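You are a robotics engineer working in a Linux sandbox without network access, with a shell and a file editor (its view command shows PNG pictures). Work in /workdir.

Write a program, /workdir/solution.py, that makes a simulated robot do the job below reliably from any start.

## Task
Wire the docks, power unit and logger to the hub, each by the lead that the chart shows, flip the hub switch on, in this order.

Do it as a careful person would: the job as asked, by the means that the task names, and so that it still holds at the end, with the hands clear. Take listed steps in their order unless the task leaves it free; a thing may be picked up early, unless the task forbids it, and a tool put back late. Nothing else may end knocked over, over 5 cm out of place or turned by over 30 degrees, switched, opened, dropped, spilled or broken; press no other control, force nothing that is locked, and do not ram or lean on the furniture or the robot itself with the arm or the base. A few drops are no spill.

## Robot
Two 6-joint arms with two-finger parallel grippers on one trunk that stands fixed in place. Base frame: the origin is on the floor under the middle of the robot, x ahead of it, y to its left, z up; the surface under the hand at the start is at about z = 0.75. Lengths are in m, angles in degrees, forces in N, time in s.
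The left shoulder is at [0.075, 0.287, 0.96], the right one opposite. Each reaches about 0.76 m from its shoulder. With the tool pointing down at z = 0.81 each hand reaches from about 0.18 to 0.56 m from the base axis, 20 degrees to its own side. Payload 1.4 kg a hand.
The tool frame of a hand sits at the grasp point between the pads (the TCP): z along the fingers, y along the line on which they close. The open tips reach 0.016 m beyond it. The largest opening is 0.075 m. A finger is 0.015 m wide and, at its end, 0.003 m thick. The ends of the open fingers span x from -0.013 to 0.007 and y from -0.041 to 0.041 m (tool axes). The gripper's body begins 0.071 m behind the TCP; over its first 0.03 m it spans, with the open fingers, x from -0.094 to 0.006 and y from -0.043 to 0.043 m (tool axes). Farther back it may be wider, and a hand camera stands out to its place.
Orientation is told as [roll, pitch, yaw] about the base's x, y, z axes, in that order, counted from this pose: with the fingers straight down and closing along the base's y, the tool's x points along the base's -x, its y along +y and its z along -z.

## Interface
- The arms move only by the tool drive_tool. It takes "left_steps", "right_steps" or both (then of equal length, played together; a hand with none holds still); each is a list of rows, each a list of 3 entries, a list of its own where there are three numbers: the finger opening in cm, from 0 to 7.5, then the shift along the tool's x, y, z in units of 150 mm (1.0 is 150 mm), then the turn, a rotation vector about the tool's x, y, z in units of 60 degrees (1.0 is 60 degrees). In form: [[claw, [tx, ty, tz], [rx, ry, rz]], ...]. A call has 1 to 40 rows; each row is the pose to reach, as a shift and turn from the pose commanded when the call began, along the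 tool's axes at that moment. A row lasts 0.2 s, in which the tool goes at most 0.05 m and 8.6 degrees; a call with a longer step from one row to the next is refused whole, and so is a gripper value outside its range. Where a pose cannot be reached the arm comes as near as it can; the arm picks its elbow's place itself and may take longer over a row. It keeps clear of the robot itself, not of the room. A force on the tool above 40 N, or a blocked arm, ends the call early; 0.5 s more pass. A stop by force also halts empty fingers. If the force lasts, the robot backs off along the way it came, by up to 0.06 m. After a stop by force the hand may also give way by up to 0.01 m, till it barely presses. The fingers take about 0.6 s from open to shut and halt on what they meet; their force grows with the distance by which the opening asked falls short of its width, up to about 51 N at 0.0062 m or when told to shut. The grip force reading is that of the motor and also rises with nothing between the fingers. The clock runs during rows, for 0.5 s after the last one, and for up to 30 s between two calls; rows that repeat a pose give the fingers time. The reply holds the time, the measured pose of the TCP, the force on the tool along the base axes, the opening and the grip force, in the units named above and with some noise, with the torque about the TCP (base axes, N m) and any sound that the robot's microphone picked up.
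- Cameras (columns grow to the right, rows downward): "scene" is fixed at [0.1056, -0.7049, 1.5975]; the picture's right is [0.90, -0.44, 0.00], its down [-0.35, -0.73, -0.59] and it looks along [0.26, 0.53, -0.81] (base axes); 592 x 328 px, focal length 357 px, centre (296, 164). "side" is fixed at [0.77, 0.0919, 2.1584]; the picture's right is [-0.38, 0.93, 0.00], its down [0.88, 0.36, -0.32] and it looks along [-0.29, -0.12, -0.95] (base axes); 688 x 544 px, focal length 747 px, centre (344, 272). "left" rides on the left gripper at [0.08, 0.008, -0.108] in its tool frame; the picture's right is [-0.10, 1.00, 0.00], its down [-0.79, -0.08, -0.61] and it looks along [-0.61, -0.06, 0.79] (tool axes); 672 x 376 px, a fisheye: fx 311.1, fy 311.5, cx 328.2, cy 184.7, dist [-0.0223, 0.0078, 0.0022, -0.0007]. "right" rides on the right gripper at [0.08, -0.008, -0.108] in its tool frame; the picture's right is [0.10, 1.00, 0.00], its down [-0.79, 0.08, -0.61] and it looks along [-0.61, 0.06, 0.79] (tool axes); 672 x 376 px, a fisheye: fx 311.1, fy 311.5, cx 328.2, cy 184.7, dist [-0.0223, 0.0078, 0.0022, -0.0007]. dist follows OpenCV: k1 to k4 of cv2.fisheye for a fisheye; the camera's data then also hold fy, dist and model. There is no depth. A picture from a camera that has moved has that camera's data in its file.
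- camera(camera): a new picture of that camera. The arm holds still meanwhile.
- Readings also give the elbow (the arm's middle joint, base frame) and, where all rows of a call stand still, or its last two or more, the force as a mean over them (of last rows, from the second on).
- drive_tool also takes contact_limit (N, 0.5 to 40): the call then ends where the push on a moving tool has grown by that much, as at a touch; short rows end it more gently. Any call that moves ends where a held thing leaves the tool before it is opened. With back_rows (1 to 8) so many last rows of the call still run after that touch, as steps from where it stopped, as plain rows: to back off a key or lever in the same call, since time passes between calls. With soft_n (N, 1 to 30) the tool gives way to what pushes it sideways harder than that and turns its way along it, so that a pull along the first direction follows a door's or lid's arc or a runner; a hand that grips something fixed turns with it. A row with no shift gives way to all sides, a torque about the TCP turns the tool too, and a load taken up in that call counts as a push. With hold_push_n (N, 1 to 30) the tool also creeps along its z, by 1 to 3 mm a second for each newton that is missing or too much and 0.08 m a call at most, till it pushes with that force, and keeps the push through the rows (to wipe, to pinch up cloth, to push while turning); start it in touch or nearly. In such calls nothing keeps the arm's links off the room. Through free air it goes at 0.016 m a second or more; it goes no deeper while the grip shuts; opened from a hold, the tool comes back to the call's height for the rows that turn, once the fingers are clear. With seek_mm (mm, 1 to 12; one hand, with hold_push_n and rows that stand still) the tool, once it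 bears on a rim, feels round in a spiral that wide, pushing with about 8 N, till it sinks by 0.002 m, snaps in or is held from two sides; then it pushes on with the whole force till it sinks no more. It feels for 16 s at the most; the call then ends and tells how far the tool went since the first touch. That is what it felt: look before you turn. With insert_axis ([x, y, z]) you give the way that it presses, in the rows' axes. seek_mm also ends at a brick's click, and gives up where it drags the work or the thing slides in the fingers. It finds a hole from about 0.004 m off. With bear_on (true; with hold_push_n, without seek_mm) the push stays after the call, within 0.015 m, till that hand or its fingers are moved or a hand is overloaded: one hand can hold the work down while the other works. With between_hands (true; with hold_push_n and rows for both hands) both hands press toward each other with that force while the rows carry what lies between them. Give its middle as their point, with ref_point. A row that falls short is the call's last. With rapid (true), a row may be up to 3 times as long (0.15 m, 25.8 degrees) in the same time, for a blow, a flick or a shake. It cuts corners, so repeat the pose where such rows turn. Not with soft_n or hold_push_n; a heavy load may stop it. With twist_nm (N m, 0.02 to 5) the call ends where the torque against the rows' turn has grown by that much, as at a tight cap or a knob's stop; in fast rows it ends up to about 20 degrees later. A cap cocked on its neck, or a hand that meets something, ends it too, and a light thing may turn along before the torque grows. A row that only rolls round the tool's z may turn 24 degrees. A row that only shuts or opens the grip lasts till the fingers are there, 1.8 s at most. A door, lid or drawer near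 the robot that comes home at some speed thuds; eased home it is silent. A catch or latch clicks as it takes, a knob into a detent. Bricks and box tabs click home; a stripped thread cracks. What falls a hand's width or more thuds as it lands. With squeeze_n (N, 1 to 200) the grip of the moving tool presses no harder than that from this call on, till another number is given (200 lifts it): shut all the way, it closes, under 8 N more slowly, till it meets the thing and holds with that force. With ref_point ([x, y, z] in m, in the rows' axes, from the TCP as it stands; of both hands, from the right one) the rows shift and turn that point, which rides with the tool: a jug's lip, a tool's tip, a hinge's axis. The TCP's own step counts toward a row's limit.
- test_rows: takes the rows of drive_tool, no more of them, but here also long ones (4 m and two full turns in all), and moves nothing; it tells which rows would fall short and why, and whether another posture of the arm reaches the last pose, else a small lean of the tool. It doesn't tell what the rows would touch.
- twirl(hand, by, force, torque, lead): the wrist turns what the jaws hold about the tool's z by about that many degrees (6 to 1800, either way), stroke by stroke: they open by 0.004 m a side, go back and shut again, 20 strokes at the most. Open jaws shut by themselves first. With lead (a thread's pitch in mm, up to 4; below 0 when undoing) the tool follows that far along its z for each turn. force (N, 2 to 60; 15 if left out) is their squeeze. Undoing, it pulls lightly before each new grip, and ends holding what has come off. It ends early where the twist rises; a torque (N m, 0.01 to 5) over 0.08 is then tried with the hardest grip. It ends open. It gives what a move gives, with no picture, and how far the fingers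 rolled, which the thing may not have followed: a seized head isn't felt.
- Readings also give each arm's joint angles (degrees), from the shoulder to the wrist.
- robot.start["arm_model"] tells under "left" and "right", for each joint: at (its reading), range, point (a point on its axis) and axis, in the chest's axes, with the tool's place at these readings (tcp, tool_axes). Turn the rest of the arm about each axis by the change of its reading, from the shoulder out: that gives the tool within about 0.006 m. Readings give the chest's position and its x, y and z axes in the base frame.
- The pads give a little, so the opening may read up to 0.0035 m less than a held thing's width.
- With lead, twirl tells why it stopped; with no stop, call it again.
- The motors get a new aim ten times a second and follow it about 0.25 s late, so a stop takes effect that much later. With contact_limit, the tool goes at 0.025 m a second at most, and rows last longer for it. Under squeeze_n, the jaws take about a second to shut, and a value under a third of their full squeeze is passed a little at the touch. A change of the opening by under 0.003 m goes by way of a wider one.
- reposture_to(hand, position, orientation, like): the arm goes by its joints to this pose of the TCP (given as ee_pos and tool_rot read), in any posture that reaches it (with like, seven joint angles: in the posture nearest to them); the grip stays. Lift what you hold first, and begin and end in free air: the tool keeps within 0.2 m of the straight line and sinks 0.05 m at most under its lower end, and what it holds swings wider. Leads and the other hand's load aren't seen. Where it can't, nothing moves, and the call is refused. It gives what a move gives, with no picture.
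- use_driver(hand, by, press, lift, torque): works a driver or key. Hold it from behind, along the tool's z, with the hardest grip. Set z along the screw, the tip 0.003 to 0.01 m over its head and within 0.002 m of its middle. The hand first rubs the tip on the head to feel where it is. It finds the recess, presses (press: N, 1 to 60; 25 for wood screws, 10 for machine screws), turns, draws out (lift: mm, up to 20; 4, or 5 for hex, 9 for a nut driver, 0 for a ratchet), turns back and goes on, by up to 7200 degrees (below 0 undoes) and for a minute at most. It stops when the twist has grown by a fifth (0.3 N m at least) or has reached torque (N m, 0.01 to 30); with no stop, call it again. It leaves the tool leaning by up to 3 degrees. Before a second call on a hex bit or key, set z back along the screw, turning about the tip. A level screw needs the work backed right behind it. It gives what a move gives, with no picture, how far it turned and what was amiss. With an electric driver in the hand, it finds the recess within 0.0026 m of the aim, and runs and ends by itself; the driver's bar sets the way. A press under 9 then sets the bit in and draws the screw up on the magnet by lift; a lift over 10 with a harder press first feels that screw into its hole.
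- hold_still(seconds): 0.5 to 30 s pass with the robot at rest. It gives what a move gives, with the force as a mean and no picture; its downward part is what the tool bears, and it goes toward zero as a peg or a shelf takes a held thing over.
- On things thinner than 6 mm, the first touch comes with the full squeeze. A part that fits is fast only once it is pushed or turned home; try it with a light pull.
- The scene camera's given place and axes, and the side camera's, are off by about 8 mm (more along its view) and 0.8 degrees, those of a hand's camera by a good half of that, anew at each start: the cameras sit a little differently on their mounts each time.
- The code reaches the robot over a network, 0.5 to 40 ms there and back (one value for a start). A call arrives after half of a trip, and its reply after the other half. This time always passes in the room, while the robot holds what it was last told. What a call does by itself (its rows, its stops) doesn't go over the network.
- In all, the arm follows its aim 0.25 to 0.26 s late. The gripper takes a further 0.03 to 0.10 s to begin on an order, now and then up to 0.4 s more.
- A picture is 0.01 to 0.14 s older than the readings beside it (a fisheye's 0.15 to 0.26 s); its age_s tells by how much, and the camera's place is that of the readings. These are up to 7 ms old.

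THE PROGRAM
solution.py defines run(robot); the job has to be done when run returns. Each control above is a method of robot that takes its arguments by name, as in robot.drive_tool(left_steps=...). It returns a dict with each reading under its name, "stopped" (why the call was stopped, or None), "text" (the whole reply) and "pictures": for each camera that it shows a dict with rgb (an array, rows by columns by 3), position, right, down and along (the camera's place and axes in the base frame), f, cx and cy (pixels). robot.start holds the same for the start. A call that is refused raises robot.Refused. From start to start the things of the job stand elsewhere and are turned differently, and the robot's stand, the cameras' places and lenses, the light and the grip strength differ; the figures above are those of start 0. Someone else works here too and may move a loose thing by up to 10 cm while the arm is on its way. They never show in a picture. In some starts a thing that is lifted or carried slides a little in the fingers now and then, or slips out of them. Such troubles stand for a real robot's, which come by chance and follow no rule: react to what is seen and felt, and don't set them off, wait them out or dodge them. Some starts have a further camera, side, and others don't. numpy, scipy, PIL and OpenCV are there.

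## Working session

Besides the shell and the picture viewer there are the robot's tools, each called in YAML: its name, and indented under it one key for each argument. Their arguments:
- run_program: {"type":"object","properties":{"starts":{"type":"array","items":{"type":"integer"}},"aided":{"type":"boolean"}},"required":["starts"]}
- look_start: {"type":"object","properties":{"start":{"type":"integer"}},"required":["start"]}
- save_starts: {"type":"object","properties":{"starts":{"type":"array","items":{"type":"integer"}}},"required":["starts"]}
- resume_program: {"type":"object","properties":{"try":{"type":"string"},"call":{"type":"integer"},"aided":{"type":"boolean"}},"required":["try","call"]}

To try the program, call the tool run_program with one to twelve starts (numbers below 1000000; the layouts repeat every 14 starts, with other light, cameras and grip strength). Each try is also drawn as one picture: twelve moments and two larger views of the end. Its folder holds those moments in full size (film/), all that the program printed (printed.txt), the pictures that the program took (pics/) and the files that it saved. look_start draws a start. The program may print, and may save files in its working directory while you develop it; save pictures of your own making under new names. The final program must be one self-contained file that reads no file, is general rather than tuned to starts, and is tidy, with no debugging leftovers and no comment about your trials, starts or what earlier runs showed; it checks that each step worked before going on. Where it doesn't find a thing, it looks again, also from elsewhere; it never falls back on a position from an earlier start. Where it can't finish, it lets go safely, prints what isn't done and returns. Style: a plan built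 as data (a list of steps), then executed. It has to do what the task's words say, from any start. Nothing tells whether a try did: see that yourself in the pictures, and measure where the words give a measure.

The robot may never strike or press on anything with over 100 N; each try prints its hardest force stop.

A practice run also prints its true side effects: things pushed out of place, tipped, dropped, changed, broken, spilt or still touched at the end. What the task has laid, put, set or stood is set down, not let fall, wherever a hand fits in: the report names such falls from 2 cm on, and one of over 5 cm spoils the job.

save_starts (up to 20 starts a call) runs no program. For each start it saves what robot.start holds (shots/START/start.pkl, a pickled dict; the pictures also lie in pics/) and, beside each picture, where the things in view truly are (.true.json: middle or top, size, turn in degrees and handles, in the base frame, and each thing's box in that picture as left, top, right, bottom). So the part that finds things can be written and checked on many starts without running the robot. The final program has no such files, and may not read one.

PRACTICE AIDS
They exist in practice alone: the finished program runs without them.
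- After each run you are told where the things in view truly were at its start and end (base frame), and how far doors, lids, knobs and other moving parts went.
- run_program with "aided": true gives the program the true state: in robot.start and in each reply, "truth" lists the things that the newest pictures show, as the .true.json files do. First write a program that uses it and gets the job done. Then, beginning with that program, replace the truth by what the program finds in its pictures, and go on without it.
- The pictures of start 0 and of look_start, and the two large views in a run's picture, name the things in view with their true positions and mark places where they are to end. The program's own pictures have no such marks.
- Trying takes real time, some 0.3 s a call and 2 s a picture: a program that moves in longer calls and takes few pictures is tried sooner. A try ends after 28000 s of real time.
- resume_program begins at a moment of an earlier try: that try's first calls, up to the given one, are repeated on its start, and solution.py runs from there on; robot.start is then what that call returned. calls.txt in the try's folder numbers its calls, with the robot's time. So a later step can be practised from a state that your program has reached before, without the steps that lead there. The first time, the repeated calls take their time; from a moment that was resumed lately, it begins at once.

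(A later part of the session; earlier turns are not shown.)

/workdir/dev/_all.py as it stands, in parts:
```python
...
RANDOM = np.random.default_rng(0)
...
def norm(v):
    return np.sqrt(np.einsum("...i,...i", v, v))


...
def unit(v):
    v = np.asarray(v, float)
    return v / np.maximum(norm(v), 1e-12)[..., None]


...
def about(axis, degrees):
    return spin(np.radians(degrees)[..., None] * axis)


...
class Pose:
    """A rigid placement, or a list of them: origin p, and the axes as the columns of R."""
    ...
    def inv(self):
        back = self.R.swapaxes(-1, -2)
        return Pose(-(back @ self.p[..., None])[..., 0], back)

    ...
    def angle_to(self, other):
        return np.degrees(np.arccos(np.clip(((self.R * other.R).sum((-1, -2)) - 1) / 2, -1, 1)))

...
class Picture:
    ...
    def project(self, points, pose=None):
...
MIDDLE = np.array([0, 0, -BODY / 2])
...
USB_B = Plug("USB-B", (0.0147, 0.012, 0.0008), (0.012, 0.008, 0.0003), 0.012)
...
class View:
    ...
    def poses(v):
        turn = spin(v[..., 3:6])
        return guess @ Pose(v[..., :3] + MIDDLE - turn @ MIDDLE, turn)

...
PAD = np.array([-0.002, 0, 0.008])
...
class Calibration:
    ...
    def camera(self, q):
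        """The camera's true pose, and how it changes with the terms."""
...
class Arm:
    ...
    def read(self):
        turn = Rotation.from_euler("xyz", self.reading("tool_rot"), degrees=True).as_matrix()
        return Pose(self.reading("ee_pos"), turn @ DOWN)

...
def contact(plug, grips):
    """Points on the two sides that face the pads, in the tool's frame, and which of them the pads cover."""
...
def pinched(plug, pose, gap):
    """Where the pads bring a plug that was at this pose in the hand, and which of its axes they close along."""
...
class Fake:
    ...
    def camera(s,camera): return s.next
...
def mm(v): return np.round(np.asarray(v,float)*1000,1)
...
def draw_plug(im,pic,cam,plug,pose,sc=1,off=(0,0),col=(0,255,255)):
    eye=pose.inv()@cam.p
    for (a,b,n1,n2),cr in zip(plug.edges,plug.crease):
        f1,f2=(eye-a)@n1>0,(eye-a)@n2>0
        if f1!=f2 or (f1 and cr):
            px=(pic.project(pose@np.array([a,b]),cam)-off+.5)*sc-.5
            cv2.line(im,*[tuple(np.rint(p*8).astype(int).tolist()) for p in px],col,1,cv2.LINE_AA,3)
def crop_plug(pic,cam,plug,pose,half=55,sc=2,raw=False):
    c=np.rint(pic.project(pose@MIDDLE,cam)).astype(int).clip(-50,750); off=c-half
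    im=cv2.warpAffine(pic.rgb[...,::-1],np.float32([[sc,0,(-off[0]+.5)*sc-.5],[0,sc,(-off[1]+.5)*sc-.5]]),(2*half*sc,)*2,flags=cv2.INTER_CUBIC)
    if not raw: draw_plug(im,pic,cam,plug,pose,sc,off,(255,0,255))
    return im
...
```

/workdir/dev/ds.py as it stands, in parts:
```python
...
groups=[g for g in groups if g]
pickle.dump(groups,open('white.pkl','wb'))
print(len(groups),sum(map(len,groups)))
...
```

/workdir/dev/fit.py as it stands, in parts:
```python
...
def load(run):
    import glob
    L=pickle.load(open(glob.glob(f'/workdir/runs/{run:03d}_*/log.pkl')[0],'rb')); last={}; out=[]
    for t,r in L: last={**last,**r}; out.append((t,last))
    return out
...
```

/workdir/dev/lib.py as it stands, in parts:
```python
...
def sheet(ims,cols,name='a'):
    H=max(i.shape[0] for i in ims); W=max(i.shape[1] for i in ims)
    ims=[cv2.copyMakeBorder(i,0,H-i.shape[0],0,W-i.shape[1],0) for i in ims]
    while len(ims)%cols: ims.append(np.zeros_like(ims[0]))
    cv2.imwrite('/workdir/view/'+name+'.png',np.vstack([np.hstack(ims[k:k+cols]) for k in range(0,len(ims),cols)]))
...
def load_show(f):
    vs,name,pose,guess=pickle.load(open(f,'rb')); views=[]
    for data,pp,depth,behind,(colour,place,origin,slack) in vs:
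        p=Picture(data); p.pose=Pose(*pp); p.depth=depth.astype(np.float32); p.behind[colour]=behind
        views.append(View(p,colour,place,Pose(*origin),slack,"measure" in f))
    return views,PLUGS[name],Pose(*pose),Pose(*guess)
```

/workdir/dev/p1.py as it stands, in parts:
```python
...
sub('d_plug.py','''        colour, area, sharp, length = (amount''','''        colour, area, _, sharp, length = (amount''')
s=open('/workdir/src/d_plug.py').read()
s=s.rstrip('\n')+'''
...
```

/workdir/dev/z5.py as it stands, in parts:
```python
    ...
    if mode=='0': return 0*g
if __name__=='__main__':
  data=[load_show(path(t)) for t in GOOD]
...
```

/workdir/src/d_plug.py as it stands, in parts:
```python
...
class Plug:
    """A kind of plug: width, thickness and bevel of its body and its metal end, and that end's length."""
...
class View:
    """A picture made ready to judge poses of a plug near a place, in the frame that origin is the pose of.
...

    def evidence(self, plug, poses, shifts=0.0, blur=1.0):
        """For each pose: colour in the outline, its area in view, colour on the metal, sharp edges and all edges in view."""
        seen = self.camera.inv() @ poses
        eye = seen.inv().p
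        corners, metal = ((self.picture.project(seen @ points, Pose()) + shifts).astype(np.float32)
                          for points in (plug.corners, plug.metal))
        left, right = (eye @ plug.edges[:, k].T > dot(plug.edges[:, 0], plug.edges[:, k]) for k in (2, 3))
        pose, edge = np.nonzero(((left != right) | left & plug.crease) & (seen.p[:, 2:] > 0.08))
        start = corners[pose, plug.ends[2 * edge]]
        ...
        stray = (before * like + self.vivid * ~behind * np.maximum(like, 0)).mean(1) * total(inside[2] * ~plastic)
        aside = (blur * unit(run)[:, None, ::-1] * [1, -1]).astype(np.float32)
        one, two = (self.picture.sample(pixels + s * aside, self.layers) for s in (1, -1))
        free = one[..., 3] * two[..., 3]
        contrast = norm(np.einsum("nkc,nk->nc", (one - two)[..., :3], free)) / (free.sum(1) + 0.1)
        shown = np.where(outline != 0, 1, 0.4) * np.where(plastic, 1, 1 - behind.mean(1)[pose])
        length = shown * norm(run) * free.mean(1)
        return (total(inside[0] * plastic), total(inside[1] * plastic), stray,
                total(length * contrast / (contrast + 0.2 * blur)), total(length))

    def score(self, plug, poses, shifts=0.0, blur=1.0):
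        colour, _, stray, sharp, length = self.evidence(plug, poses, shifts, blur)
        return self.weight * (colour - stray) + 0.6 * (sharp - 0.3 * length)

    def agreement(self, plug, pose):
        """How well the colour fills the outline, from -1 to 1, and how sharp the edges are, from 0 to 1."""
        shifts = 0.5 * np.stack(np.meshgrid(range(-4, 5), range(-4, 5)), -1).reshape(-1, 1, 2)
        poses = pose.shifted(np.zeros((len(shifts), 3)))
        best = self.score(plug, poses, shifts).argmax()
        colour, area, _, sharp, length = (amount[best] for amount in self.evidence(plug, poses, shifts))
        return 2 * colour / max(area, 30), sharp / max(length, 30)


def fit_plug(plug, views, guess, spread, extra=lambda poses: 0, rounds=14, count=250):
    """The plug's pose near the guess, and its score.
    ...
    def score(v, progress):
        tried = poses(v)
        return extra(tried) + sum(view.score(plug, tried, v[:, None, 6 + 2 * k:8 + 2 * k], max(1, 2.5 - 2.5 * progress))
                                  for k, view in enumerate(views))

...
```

```bash
cd /workdir/dev; cat > wv.py <<'E'
from lib import *
def name(f): return f.split('/')[3][1:].replace('_start',':')+':'+f.split('/')[-1][:4]
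def crop(v,plug,poses,half=55,sc=2):
    im=crop_plug(v.picture,v.camera,plug,poses[0],half,sc,raw=True)
    im=np.clip(255*(im/np.percentile(im,99))**0.8,0,255).astype(np.uint8)
    c=np.rint(v.picture.project(poses[0]@MIDDLE,v.camera)).astype(int).clip(-50,750); out=im.copy()
    for p,col in zip(poses,((255,0,255),(0,255,0),(0,255,255))): draw_plug(out,v.picture,v.camera,plug,p,sc,c-half,col)
    return cv2.addWeighted(im,.5,out,.5,0)
def pair(f,views,plug,poses,text=''):
    im=np.hstack([crop(v,plug,poses) for v in views]); cv2.putText(im,name(f)+' '+text,(2,12),0,0.45,(0,255,255),1); return im
if __name__=='__main__':
    groups=[g for g in pickle.load(open('white.pkl','rb')) if '/030_' in g[0][0]]
    ims=[]
    for g in groups[int(sys.argv[1]):int(sys.argv[2])]:
        views,plug,pose,guess=load_show(g[0][0]); ims.append(pair(g[0][0],views,plug,[pose]))
    sheet(ims,4)
E
python3 wv.py 0 32
```

```text
(no output)
```

View /workdir/view/a.png

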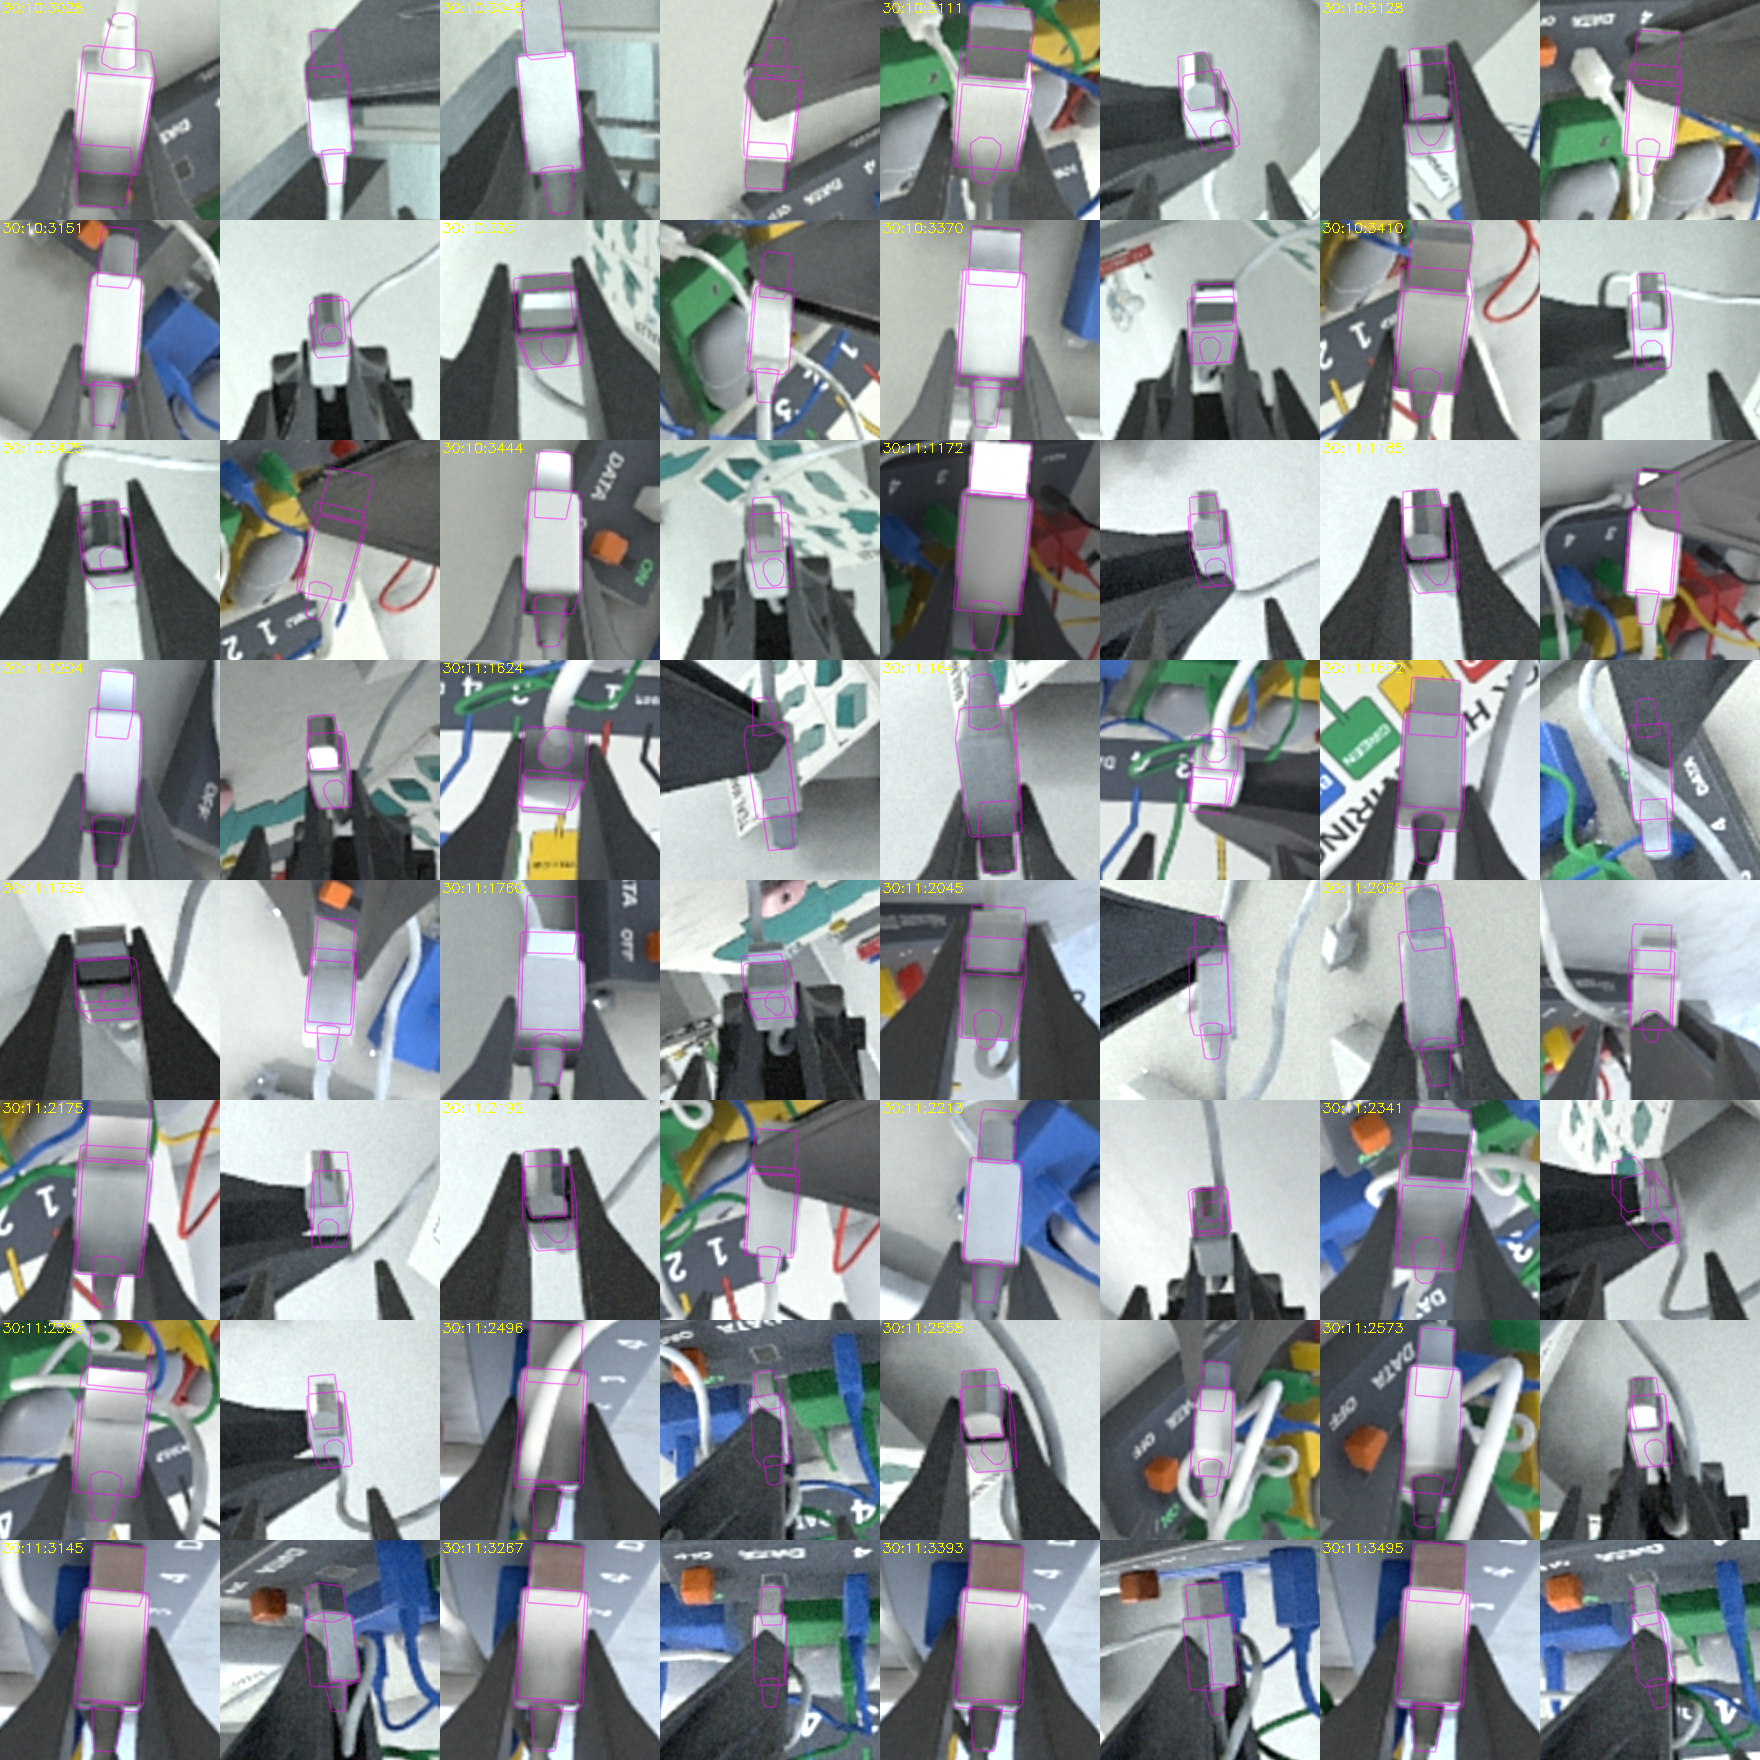

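```bash
cd /workdir/dev; cat > t13.py <<'E'
# wide search on white side views, with variants of the score
from wv import *
import multiprocessing as mp
USB_B2=Plug("USB-B", (0.0147, 0.012, 0.0008), (0.012, 0.008, 0.002), 0.012)
src=open('/workdir/src/d_plug.py').read()
i,j=src.index('    def evidence'),src.index('    def agreement')
import textwrap
exec(textwrap.dedent(src[i:j].replace('0.2 * blur','self.soft * blur').replace('0.3 * length','self.level * length')))
View.evidence,View.score=evidence,score
def wide(plug,views,guess,side,keep=5):
    pivot=guess@(np.clip((guess.inv()@PAD)[2],-0.022,-0.003)*Z)
    n=6000
    turn=about(Y,RANDOM.uniform(-60,60,n)); shift=RANDOM.normal(0,0.006,(n,3))*[1,0,1]
    poses=Pose(pivot+shift-turn@pivot,turn)@guess
    poses=poses[contact(plug,poses.inv())[1].mean(-1)>0.03]
    sc=sum(v.score(plug,poses,blur=2) for v in views); seeds=[]
    for k in np.argsort(-sc)[:300]:
        if all(norm(poses[k]@plug.corners-s@plug.corners).max()>0.005 for s in seeds): seeds.append(poses[k])
        if len(seeds)==keep: break
    loose=np.arange(3)!=side
    spread=np.concatenate([np.where(loose,0.0015,0.0004),np.where(loose,1.5,5)])
    return sorted([fit_plug(plug,views,s,spread,rounds=10,count=150) for s in [guess]+seeds],key=lambda f:-f[1])
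def job(a):
    f,gap=a; views,plug,pose,guess=load_show(f); plug=USB_B2
    sight=unit(pose@MIDDLE-views[1].camera.p)
    if abs(sight[1])<0.55: return None
    side=pinched(plug,pose,gap)[1]; out={}
    for key,soft,level,w in (('old',0.2,0.3,0.1),('soft',0.07,0.45,0.1),('soft2',0.1,0.4,0.2)):
        for v in views: v.soft,v.level,v.weight=soft,level,w
        fits=wide(plug,views,guess,side); best=fits[0]
        rival=max([s for p,s in fits if norm(p@plug.corners-best[0]@plug.corners).max()>0.004],default=-99)
        out[key]=((best[0].p,best[0].R),best[1],best[1]-rival)
    return f,(pose.p,pose.R),out
if __name__=='__main__':
    groups=pickle.load(open('white.pkl','rb'))
    todo=[m for g in groups for m in (g[:3]+g[3::4])]
    t=time.time()
    with mp.Pool(2) as p: res=[r for r in p.map(job,todo,4) if r]
    pickle.dump(res,open('t13.pkl','wb')); print(len(todo),len(res),time.time()-t)
E
python3 t13.py; cat > t14.py <<'E'
from t13 import *
res=pickle.load(open('t13.pkl','rb')); plug=USB_B2; ims=[]
for f,run,out in res:
    ps=[Pose(*run)]+[Pose(*o[0]) for o in out.values()]
    d=[norm(p@plug.corners-ps[2]@plug.corners).max() for p in ps]
    if max(d)>0.004:
        print(name(f),mm(d).round(),[(round(o[1]),round(o[2])) for o in out.values()])
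        ims.append(pair(f,load_show(f)[0],plug,[ps[2],ps[int(np.argmax(d))]],'vs '+['run','old','','soft2'][int(np.argmax(d))]))
print(len(ims),len(res)); sheet(ims[:32],4)
E
python3 t14.py
```

```text
203 140 350.25897455215454
28:0:0969 [48.  9.  0.  9.] [(57, 0), (63, 4), (53, 9)]
28:0:0978 [31. 21.  0. 21.] [(32, 13), (29, 3), (50, 6)]
28:0:1042 [11.  1.  0.  1.] [(33, 9), (50, 1), (44, 10)]
28:0:1068 [55.  1.  0.  1.] [(49, 18), (62, 11), (35, 3)]
28:0:1134 [18.  1.  0.  0.] [(69, 7), (78, 13), (72, 11)]
28:0:1155 [30.  1.  0. 12.] [(25, 4), (41, 1), (54, 1)]
28:0:1223 [44.  1.  0. 16.] [(44, 6), (53, 9), (24, 2)]
28:0:1232 [10.  2.  0.  7.] [(31, 3), (33, 1), (47, 1)]
28:1:2182 [43. 17.  0.  6.] [(46, 4), (57, 0), (44, 1)]
28:1:2254 [57.  1.  0. 10.] [(39, 5), (48, 0), (35, 0)]
28:1:2326 [46.  1.  0.  1.] [(61, 9), (67, 0), (52, 4)]
28:1:2409 [46.  1.  0. 29.] [(45, 0), (54, 1), (48, 5)]
28:2:2397 [20.  1.  0.  1.] [(69, 6), (76, 9), (89, 15)]
28:4:1529 [58. 25.  0.  1.] [(48, 2), (64, 1), (52, 4)]
28:4:1619 [21.  1.  0. 47.] [(39, 4), (58, 13), (28, 7)]
28:4:1706 [46.  1.  0.  1.] [(66, 36), (70, 33), (65, 33)]
28:6:1685 [35.  7.  0.  1.] [(58, 0), (64, 0), (42, 1)]
28:6:1843 [9. 1. 0. 1.] [(37, 1), (52, 0), (42, 16)]
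28:6:1853 [49.  1.  0.  1.] [(43, 5), (59, 9), (50, 16)]
28:6:1921 [49.  1.  0. 27.] [(38, 14), (45, 12), (-5, 4)]
28:7:1836 [38.  1.  0.  6.] [(23, 4), (23, 1), (47, 9)]
28:7:1924 [21.  1.  0.  4.] [(23, 3), (33, 5), (17, 3)]
30:10:3045 [ 0.  0.  0. 34.] [(30, 9), (41, 6), (8, 9)]
30:10:3058 [1. 3. 0. 5.] [(62, 7), (70, 6), (53, 0)]
30:10:3160 [ 9.  0.  0. 15.] [(29, 0), (47, 1), (30, 2)]
30:10:3180 [ 4. 11.  0. 28.] [(7, 0), (10, 0), (8, 5)]
30:10:3186 [ 5.  1.  0. 24.] [(25, 2), (41, 1), (25, 2)]
30:10:3257 [18. 19.  0.  1.] [(21, 5), (40, 9), (25, 10)]
30:10:3302 [ 9. 56.  0. 24.] [(22, 1), (28, 3), (15, 1)]
30:10:3425 [21.  1.  0.  2.] [(46, 12), (51, 8), (50, 12)]
30:10:3453 [8. 5. 0. 1.] [(17, 0), (37, 4), (20, 2)]
30:10:3461 [18. 30.  0. 29.] [(12, 3), (26, 0), (18, 8)]
30:10:3467 [28. 23.  0.  0.] [(25, 3), (38, 2), (31, 8)]
30:11:1213 [10.  5.  0.  1.] [(28, 1), (51, 10), (38, 8)]
30:11:1227 [6. 6. 0. 3.] [(21, 0), (36, 6), (17, 1)]
30:11:1233 [10.  2.  0.  3.] [(34, 5), (50, 10), (41, 7)]
30:11:1297 [ 7. 12.  0.  7.] [(11, 2), (28, 3), (14, 5)]
30:11:1336 [28. 20.  0. 36.] [(12, 2), (30, 0), (32, 18)]
30:11:1365 [11.  9.  0.  2.] [(29, 6), (45, 5), (25, 8)]
30:11:1417 [6. 6. 0. 6.] [(31, 4), (44, 3), (34, 14)]
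30:11:1456 [ 6. 13.  0. 24.] [(25, 3), (38, 2), (18, 3)]
30:11:1498 [5. 3. 0. 3.] [(15, 2), (33, 4), (11, 1)]
30:11:1539 [ 2. 18.  0. 18.] [(25, 0), (43, 4), (32, 6)]
30:11:1624 [0. 1. 0. 7.] [(25, 3), (38, 6), (17, 11)]
30:11:1662 [9. 1. 0. 2.] [(41, 1), (60, 1), (31, 8)]
30:11:1671 [13.  0.  0.  1.] [(37, 7), (57, 10), (40, 8)]
30:11:1687 [6. 1. 0. 2.] [(33, 0), (52, 2), (39, 5)]
30:11:1769 [11.  1.  0.  9.] [(22, 8), (36, 5), (22, 0)]
30:11:1801 [18. 15.  0. 15.] [(16, 3), (26, 0), (20, 1)]
30:11:1807 [17. 16.  0.  8.] [(18, 1), (45, 8), (35, 8)]
30:11:1964 [6. 1. 0. 0.] [(23, 6), (38, 4), (23, 0)]
30:11:2071 [16. 15.  0. 14.] [(62, 7), (66, 1), (43, 1)]
30:11:2496 [13.  2.  0. 21.] [(22, 2), (31, 1), (-4, 7)]
30:11:2582 [14.  1.  0. 24.] [(33, 8), (51, 8), (33, 4)]
30:11:2596 [30. 30.  0. 43.] [(17, 1), (41, 6), (23, 5)]
30:11:2602 [ 2. 25.  0.  3.] [(30, 3), (54, 6), (48, 12)]
30:11:2683 [22.  0.  0.  0.] [(38, 11), (56, 13), (46, 13)]
30:11:2774 [22.  1.  0.  2.] [(20, 1), (34, 2), (20, 1)]
30:11:2846 [16. 16.  0. 28.] [(10, 0), (20, 0), (13, 2)]
30:11:2929 [25.  1.  0. 15.] [(15, 2), (24, 3), (10, 0)]
30:11:3145 [6. 8. 0. 1.] [(57, 4), (61, 0), (42, 1)]
30:11:3267 [15.  2.  0.  3.] [(51, 0), (58, 3), (33, 6)]
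30:11:3393 [6. 7. 0. 0.] [(54, 3), (60, 1), (38, 3)]
30:11:3495 [11.  0.  0.  4.] [(55, 4), (58, 1), (31, 4)]
30:13:1579 [18.  2.  0.  4.] [(35, 5), (48, 2), (39, 2)]
30:13:1583 [19. 15.  0. 38.] [(13, 0), (31, 3), (3, 1)]
30:13:1597 [28. 44.  0. 16.] [(15, 2), (27, 1), (19, 0)]
30:13:1631 [13. 13.  0.  3.] [(16, 0), (34, 3), (18, 1)]
30:13:1726 [23. 17.  0.  9.] [(37, 0), (44, 0), (66, 6)]
30:13:1734 [2. 1. 0. 8.] [(54, 5), (58, 5), (72, 4)]
30:13:1760 [18. 14.  0. 14.] [(19, 5), (28, 0), (17, 1)]
30:14:2390 [ 1.  1.  0. 27.] [(65, 18), (69, 4), (53, 8)]
30:14:2408 [1. 1. 0. 6.] [(54, 3), (64, 1), (41, 1)]
30:14:2577 [6. 4. 0. 6.] [(50, 3), (55, 9), (80, 10)]
30:14:2634 [ 4. 30.  0. 28.] [(22, 0), (24, 0), (50, 4)]
30:14:2651 [ 1. 18.  0. 19.] [(14, 3), (31, 2), (19, 2)]
30:14:2674 [ 2.  2.  0. 18.] [(15, 3), (29, 4), (16, 4)]
30:14:2731 [26.  1.  0.  6.] [(17, 1), (30, 4), (20, 4)]
30:14:2766 [9. 1. 0. 0.] [(33, 7), (43, 4), (23, 3)]
30:15:0985 [2. 4. 0. 0.] [(47, 3), (57, 2), (41, 4)]
30:15:0998 [6. 6. 0. 1.] [(52, 5), (55, 0), (33, 3)]
30:15:1169 [0. 1. 0. 7.] [(58, 3), (61, 2), (72, 1)]
30:15:1225 [22.  3.  0. 21.] [(18, 3), (27, 5), (21, 2)]
30:15:1251 [11.  0.  0.  0.] [(42, 6), (59, 9), (42, 11)]
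30:15:1255 [6. 6. 0. 5.] [(41, 18), (54, 4), (30, 3)]
30:15:1304 [7. 1. 0. 7.] [(25, 4), (36, 3), (18, 0)]
30:15:1337 [ 4.  4.  0. 54.] [(37, 12), (49, 1), (37, 7)]
30:15:1385 [ 1.  2.  0. 15.] [(43, 6), (54, 7), (37, 4)]
30:15:1422 [ 5.  4.  0. 10.] [(29, 2), (40, 0), (25, 1)]
30:15:1453 [ 0.  1.  0. 26.] [(40, 13), (50, 8), (32, 0)]
30:9:1611 [ 1.  1.  0. 27.] [(43, 13), (53, 152), (18, 2)]
30:9:1622 [24.  7.  0. 38.] [(15, 7), (26, 3), (24, 7)]
30:9:1627 [25. 42.  0. 40.] [(18, 1), (20, 1), (28, 6)]
30:9:1693 [ 0.  1.  0. 18.] [(15, 6), (24, 13), (5, 7)]
30:9:1710 [ 0.  1.  0. 20.] [(35, 6), (48, 7), (32, 2)]
30:9:1733 [ 0.  0.  0. 14.] [(51, 8), (56, 2), (24, 5)]
30:9:1941 [25. 23.  0.  5.] [(40, 3), (47, 6), (41, 2)]
97 140
```

View /workdir/view/a.png

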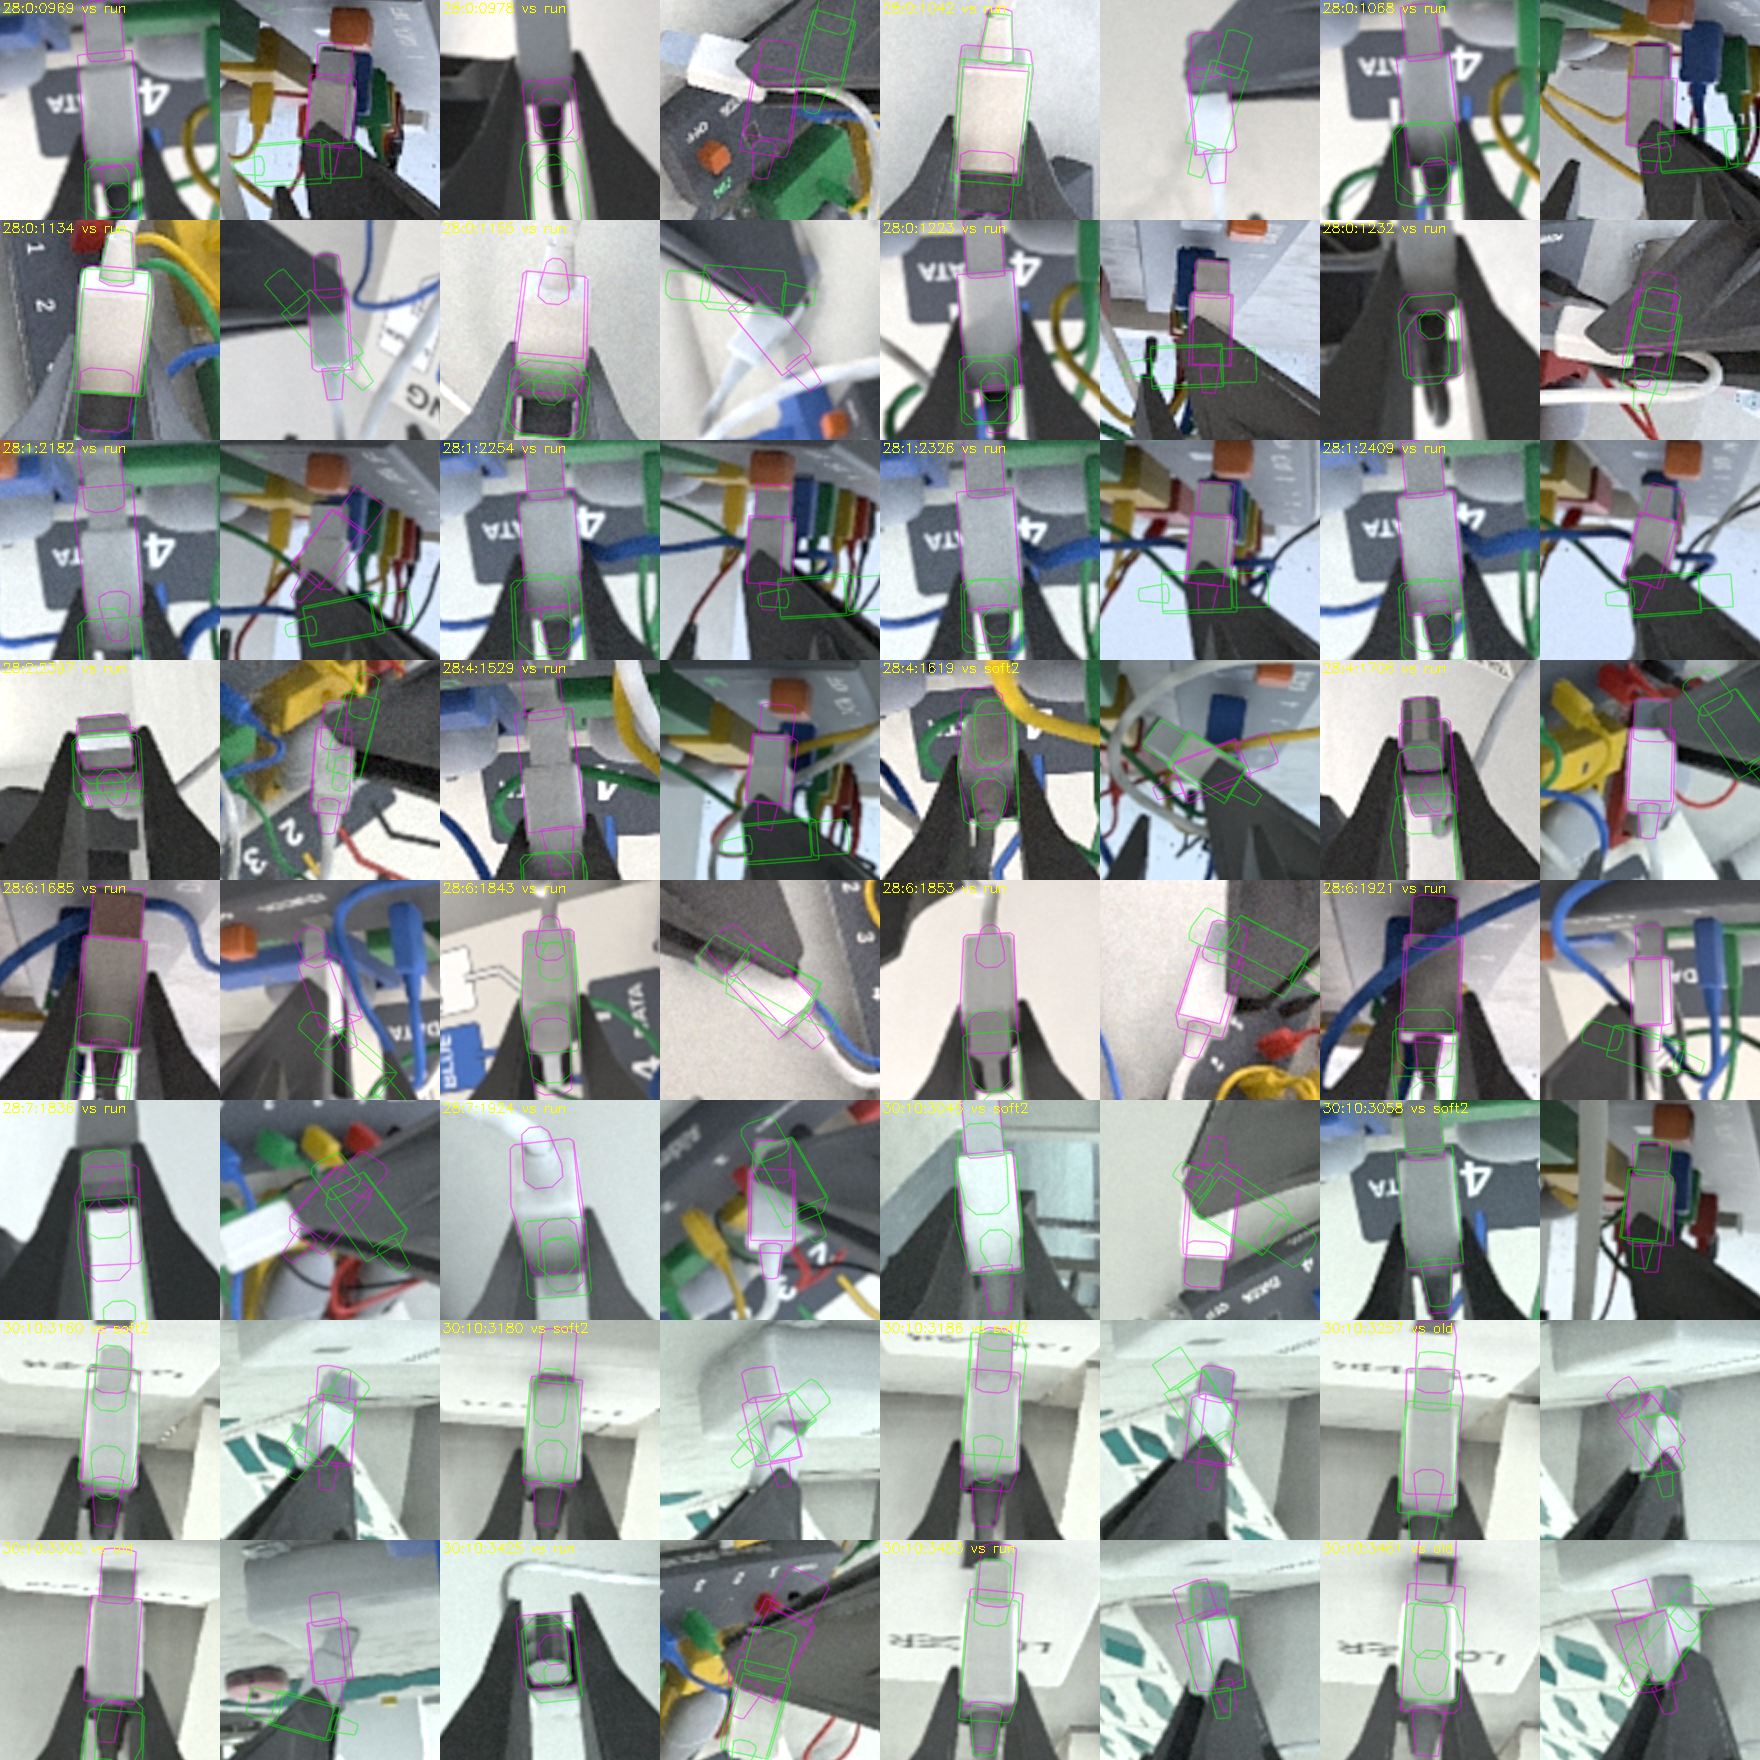

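```bash
cd /workdir/dev; cat > t15.py <<'E'
from wv import *
ims=[]
for g in pickle.load(open('white.pkl','rb')):
    if '/030_' not in g[0][0]: continue
    for k,(f,gap) in enumerate(g[:3]):
        vs,_,pose,guess=pickle.load(open(f,'rb')); pose,guess=Pose(*pose),Pose(*guess)
        d=norm(pose@USB_B.corners-guess@USB_B.corners).max()
        if d>0.005: ims.append(pair(f,load_show(f)[0],USB_B,[pose,guess],f'#{k} {pose.angle_to(guess):.0f}deg gap {gap*1000:.1f}'))
print(len(ims)); sheet(ims[:32],4)
E
python3 t15.py
```

```text
19
```

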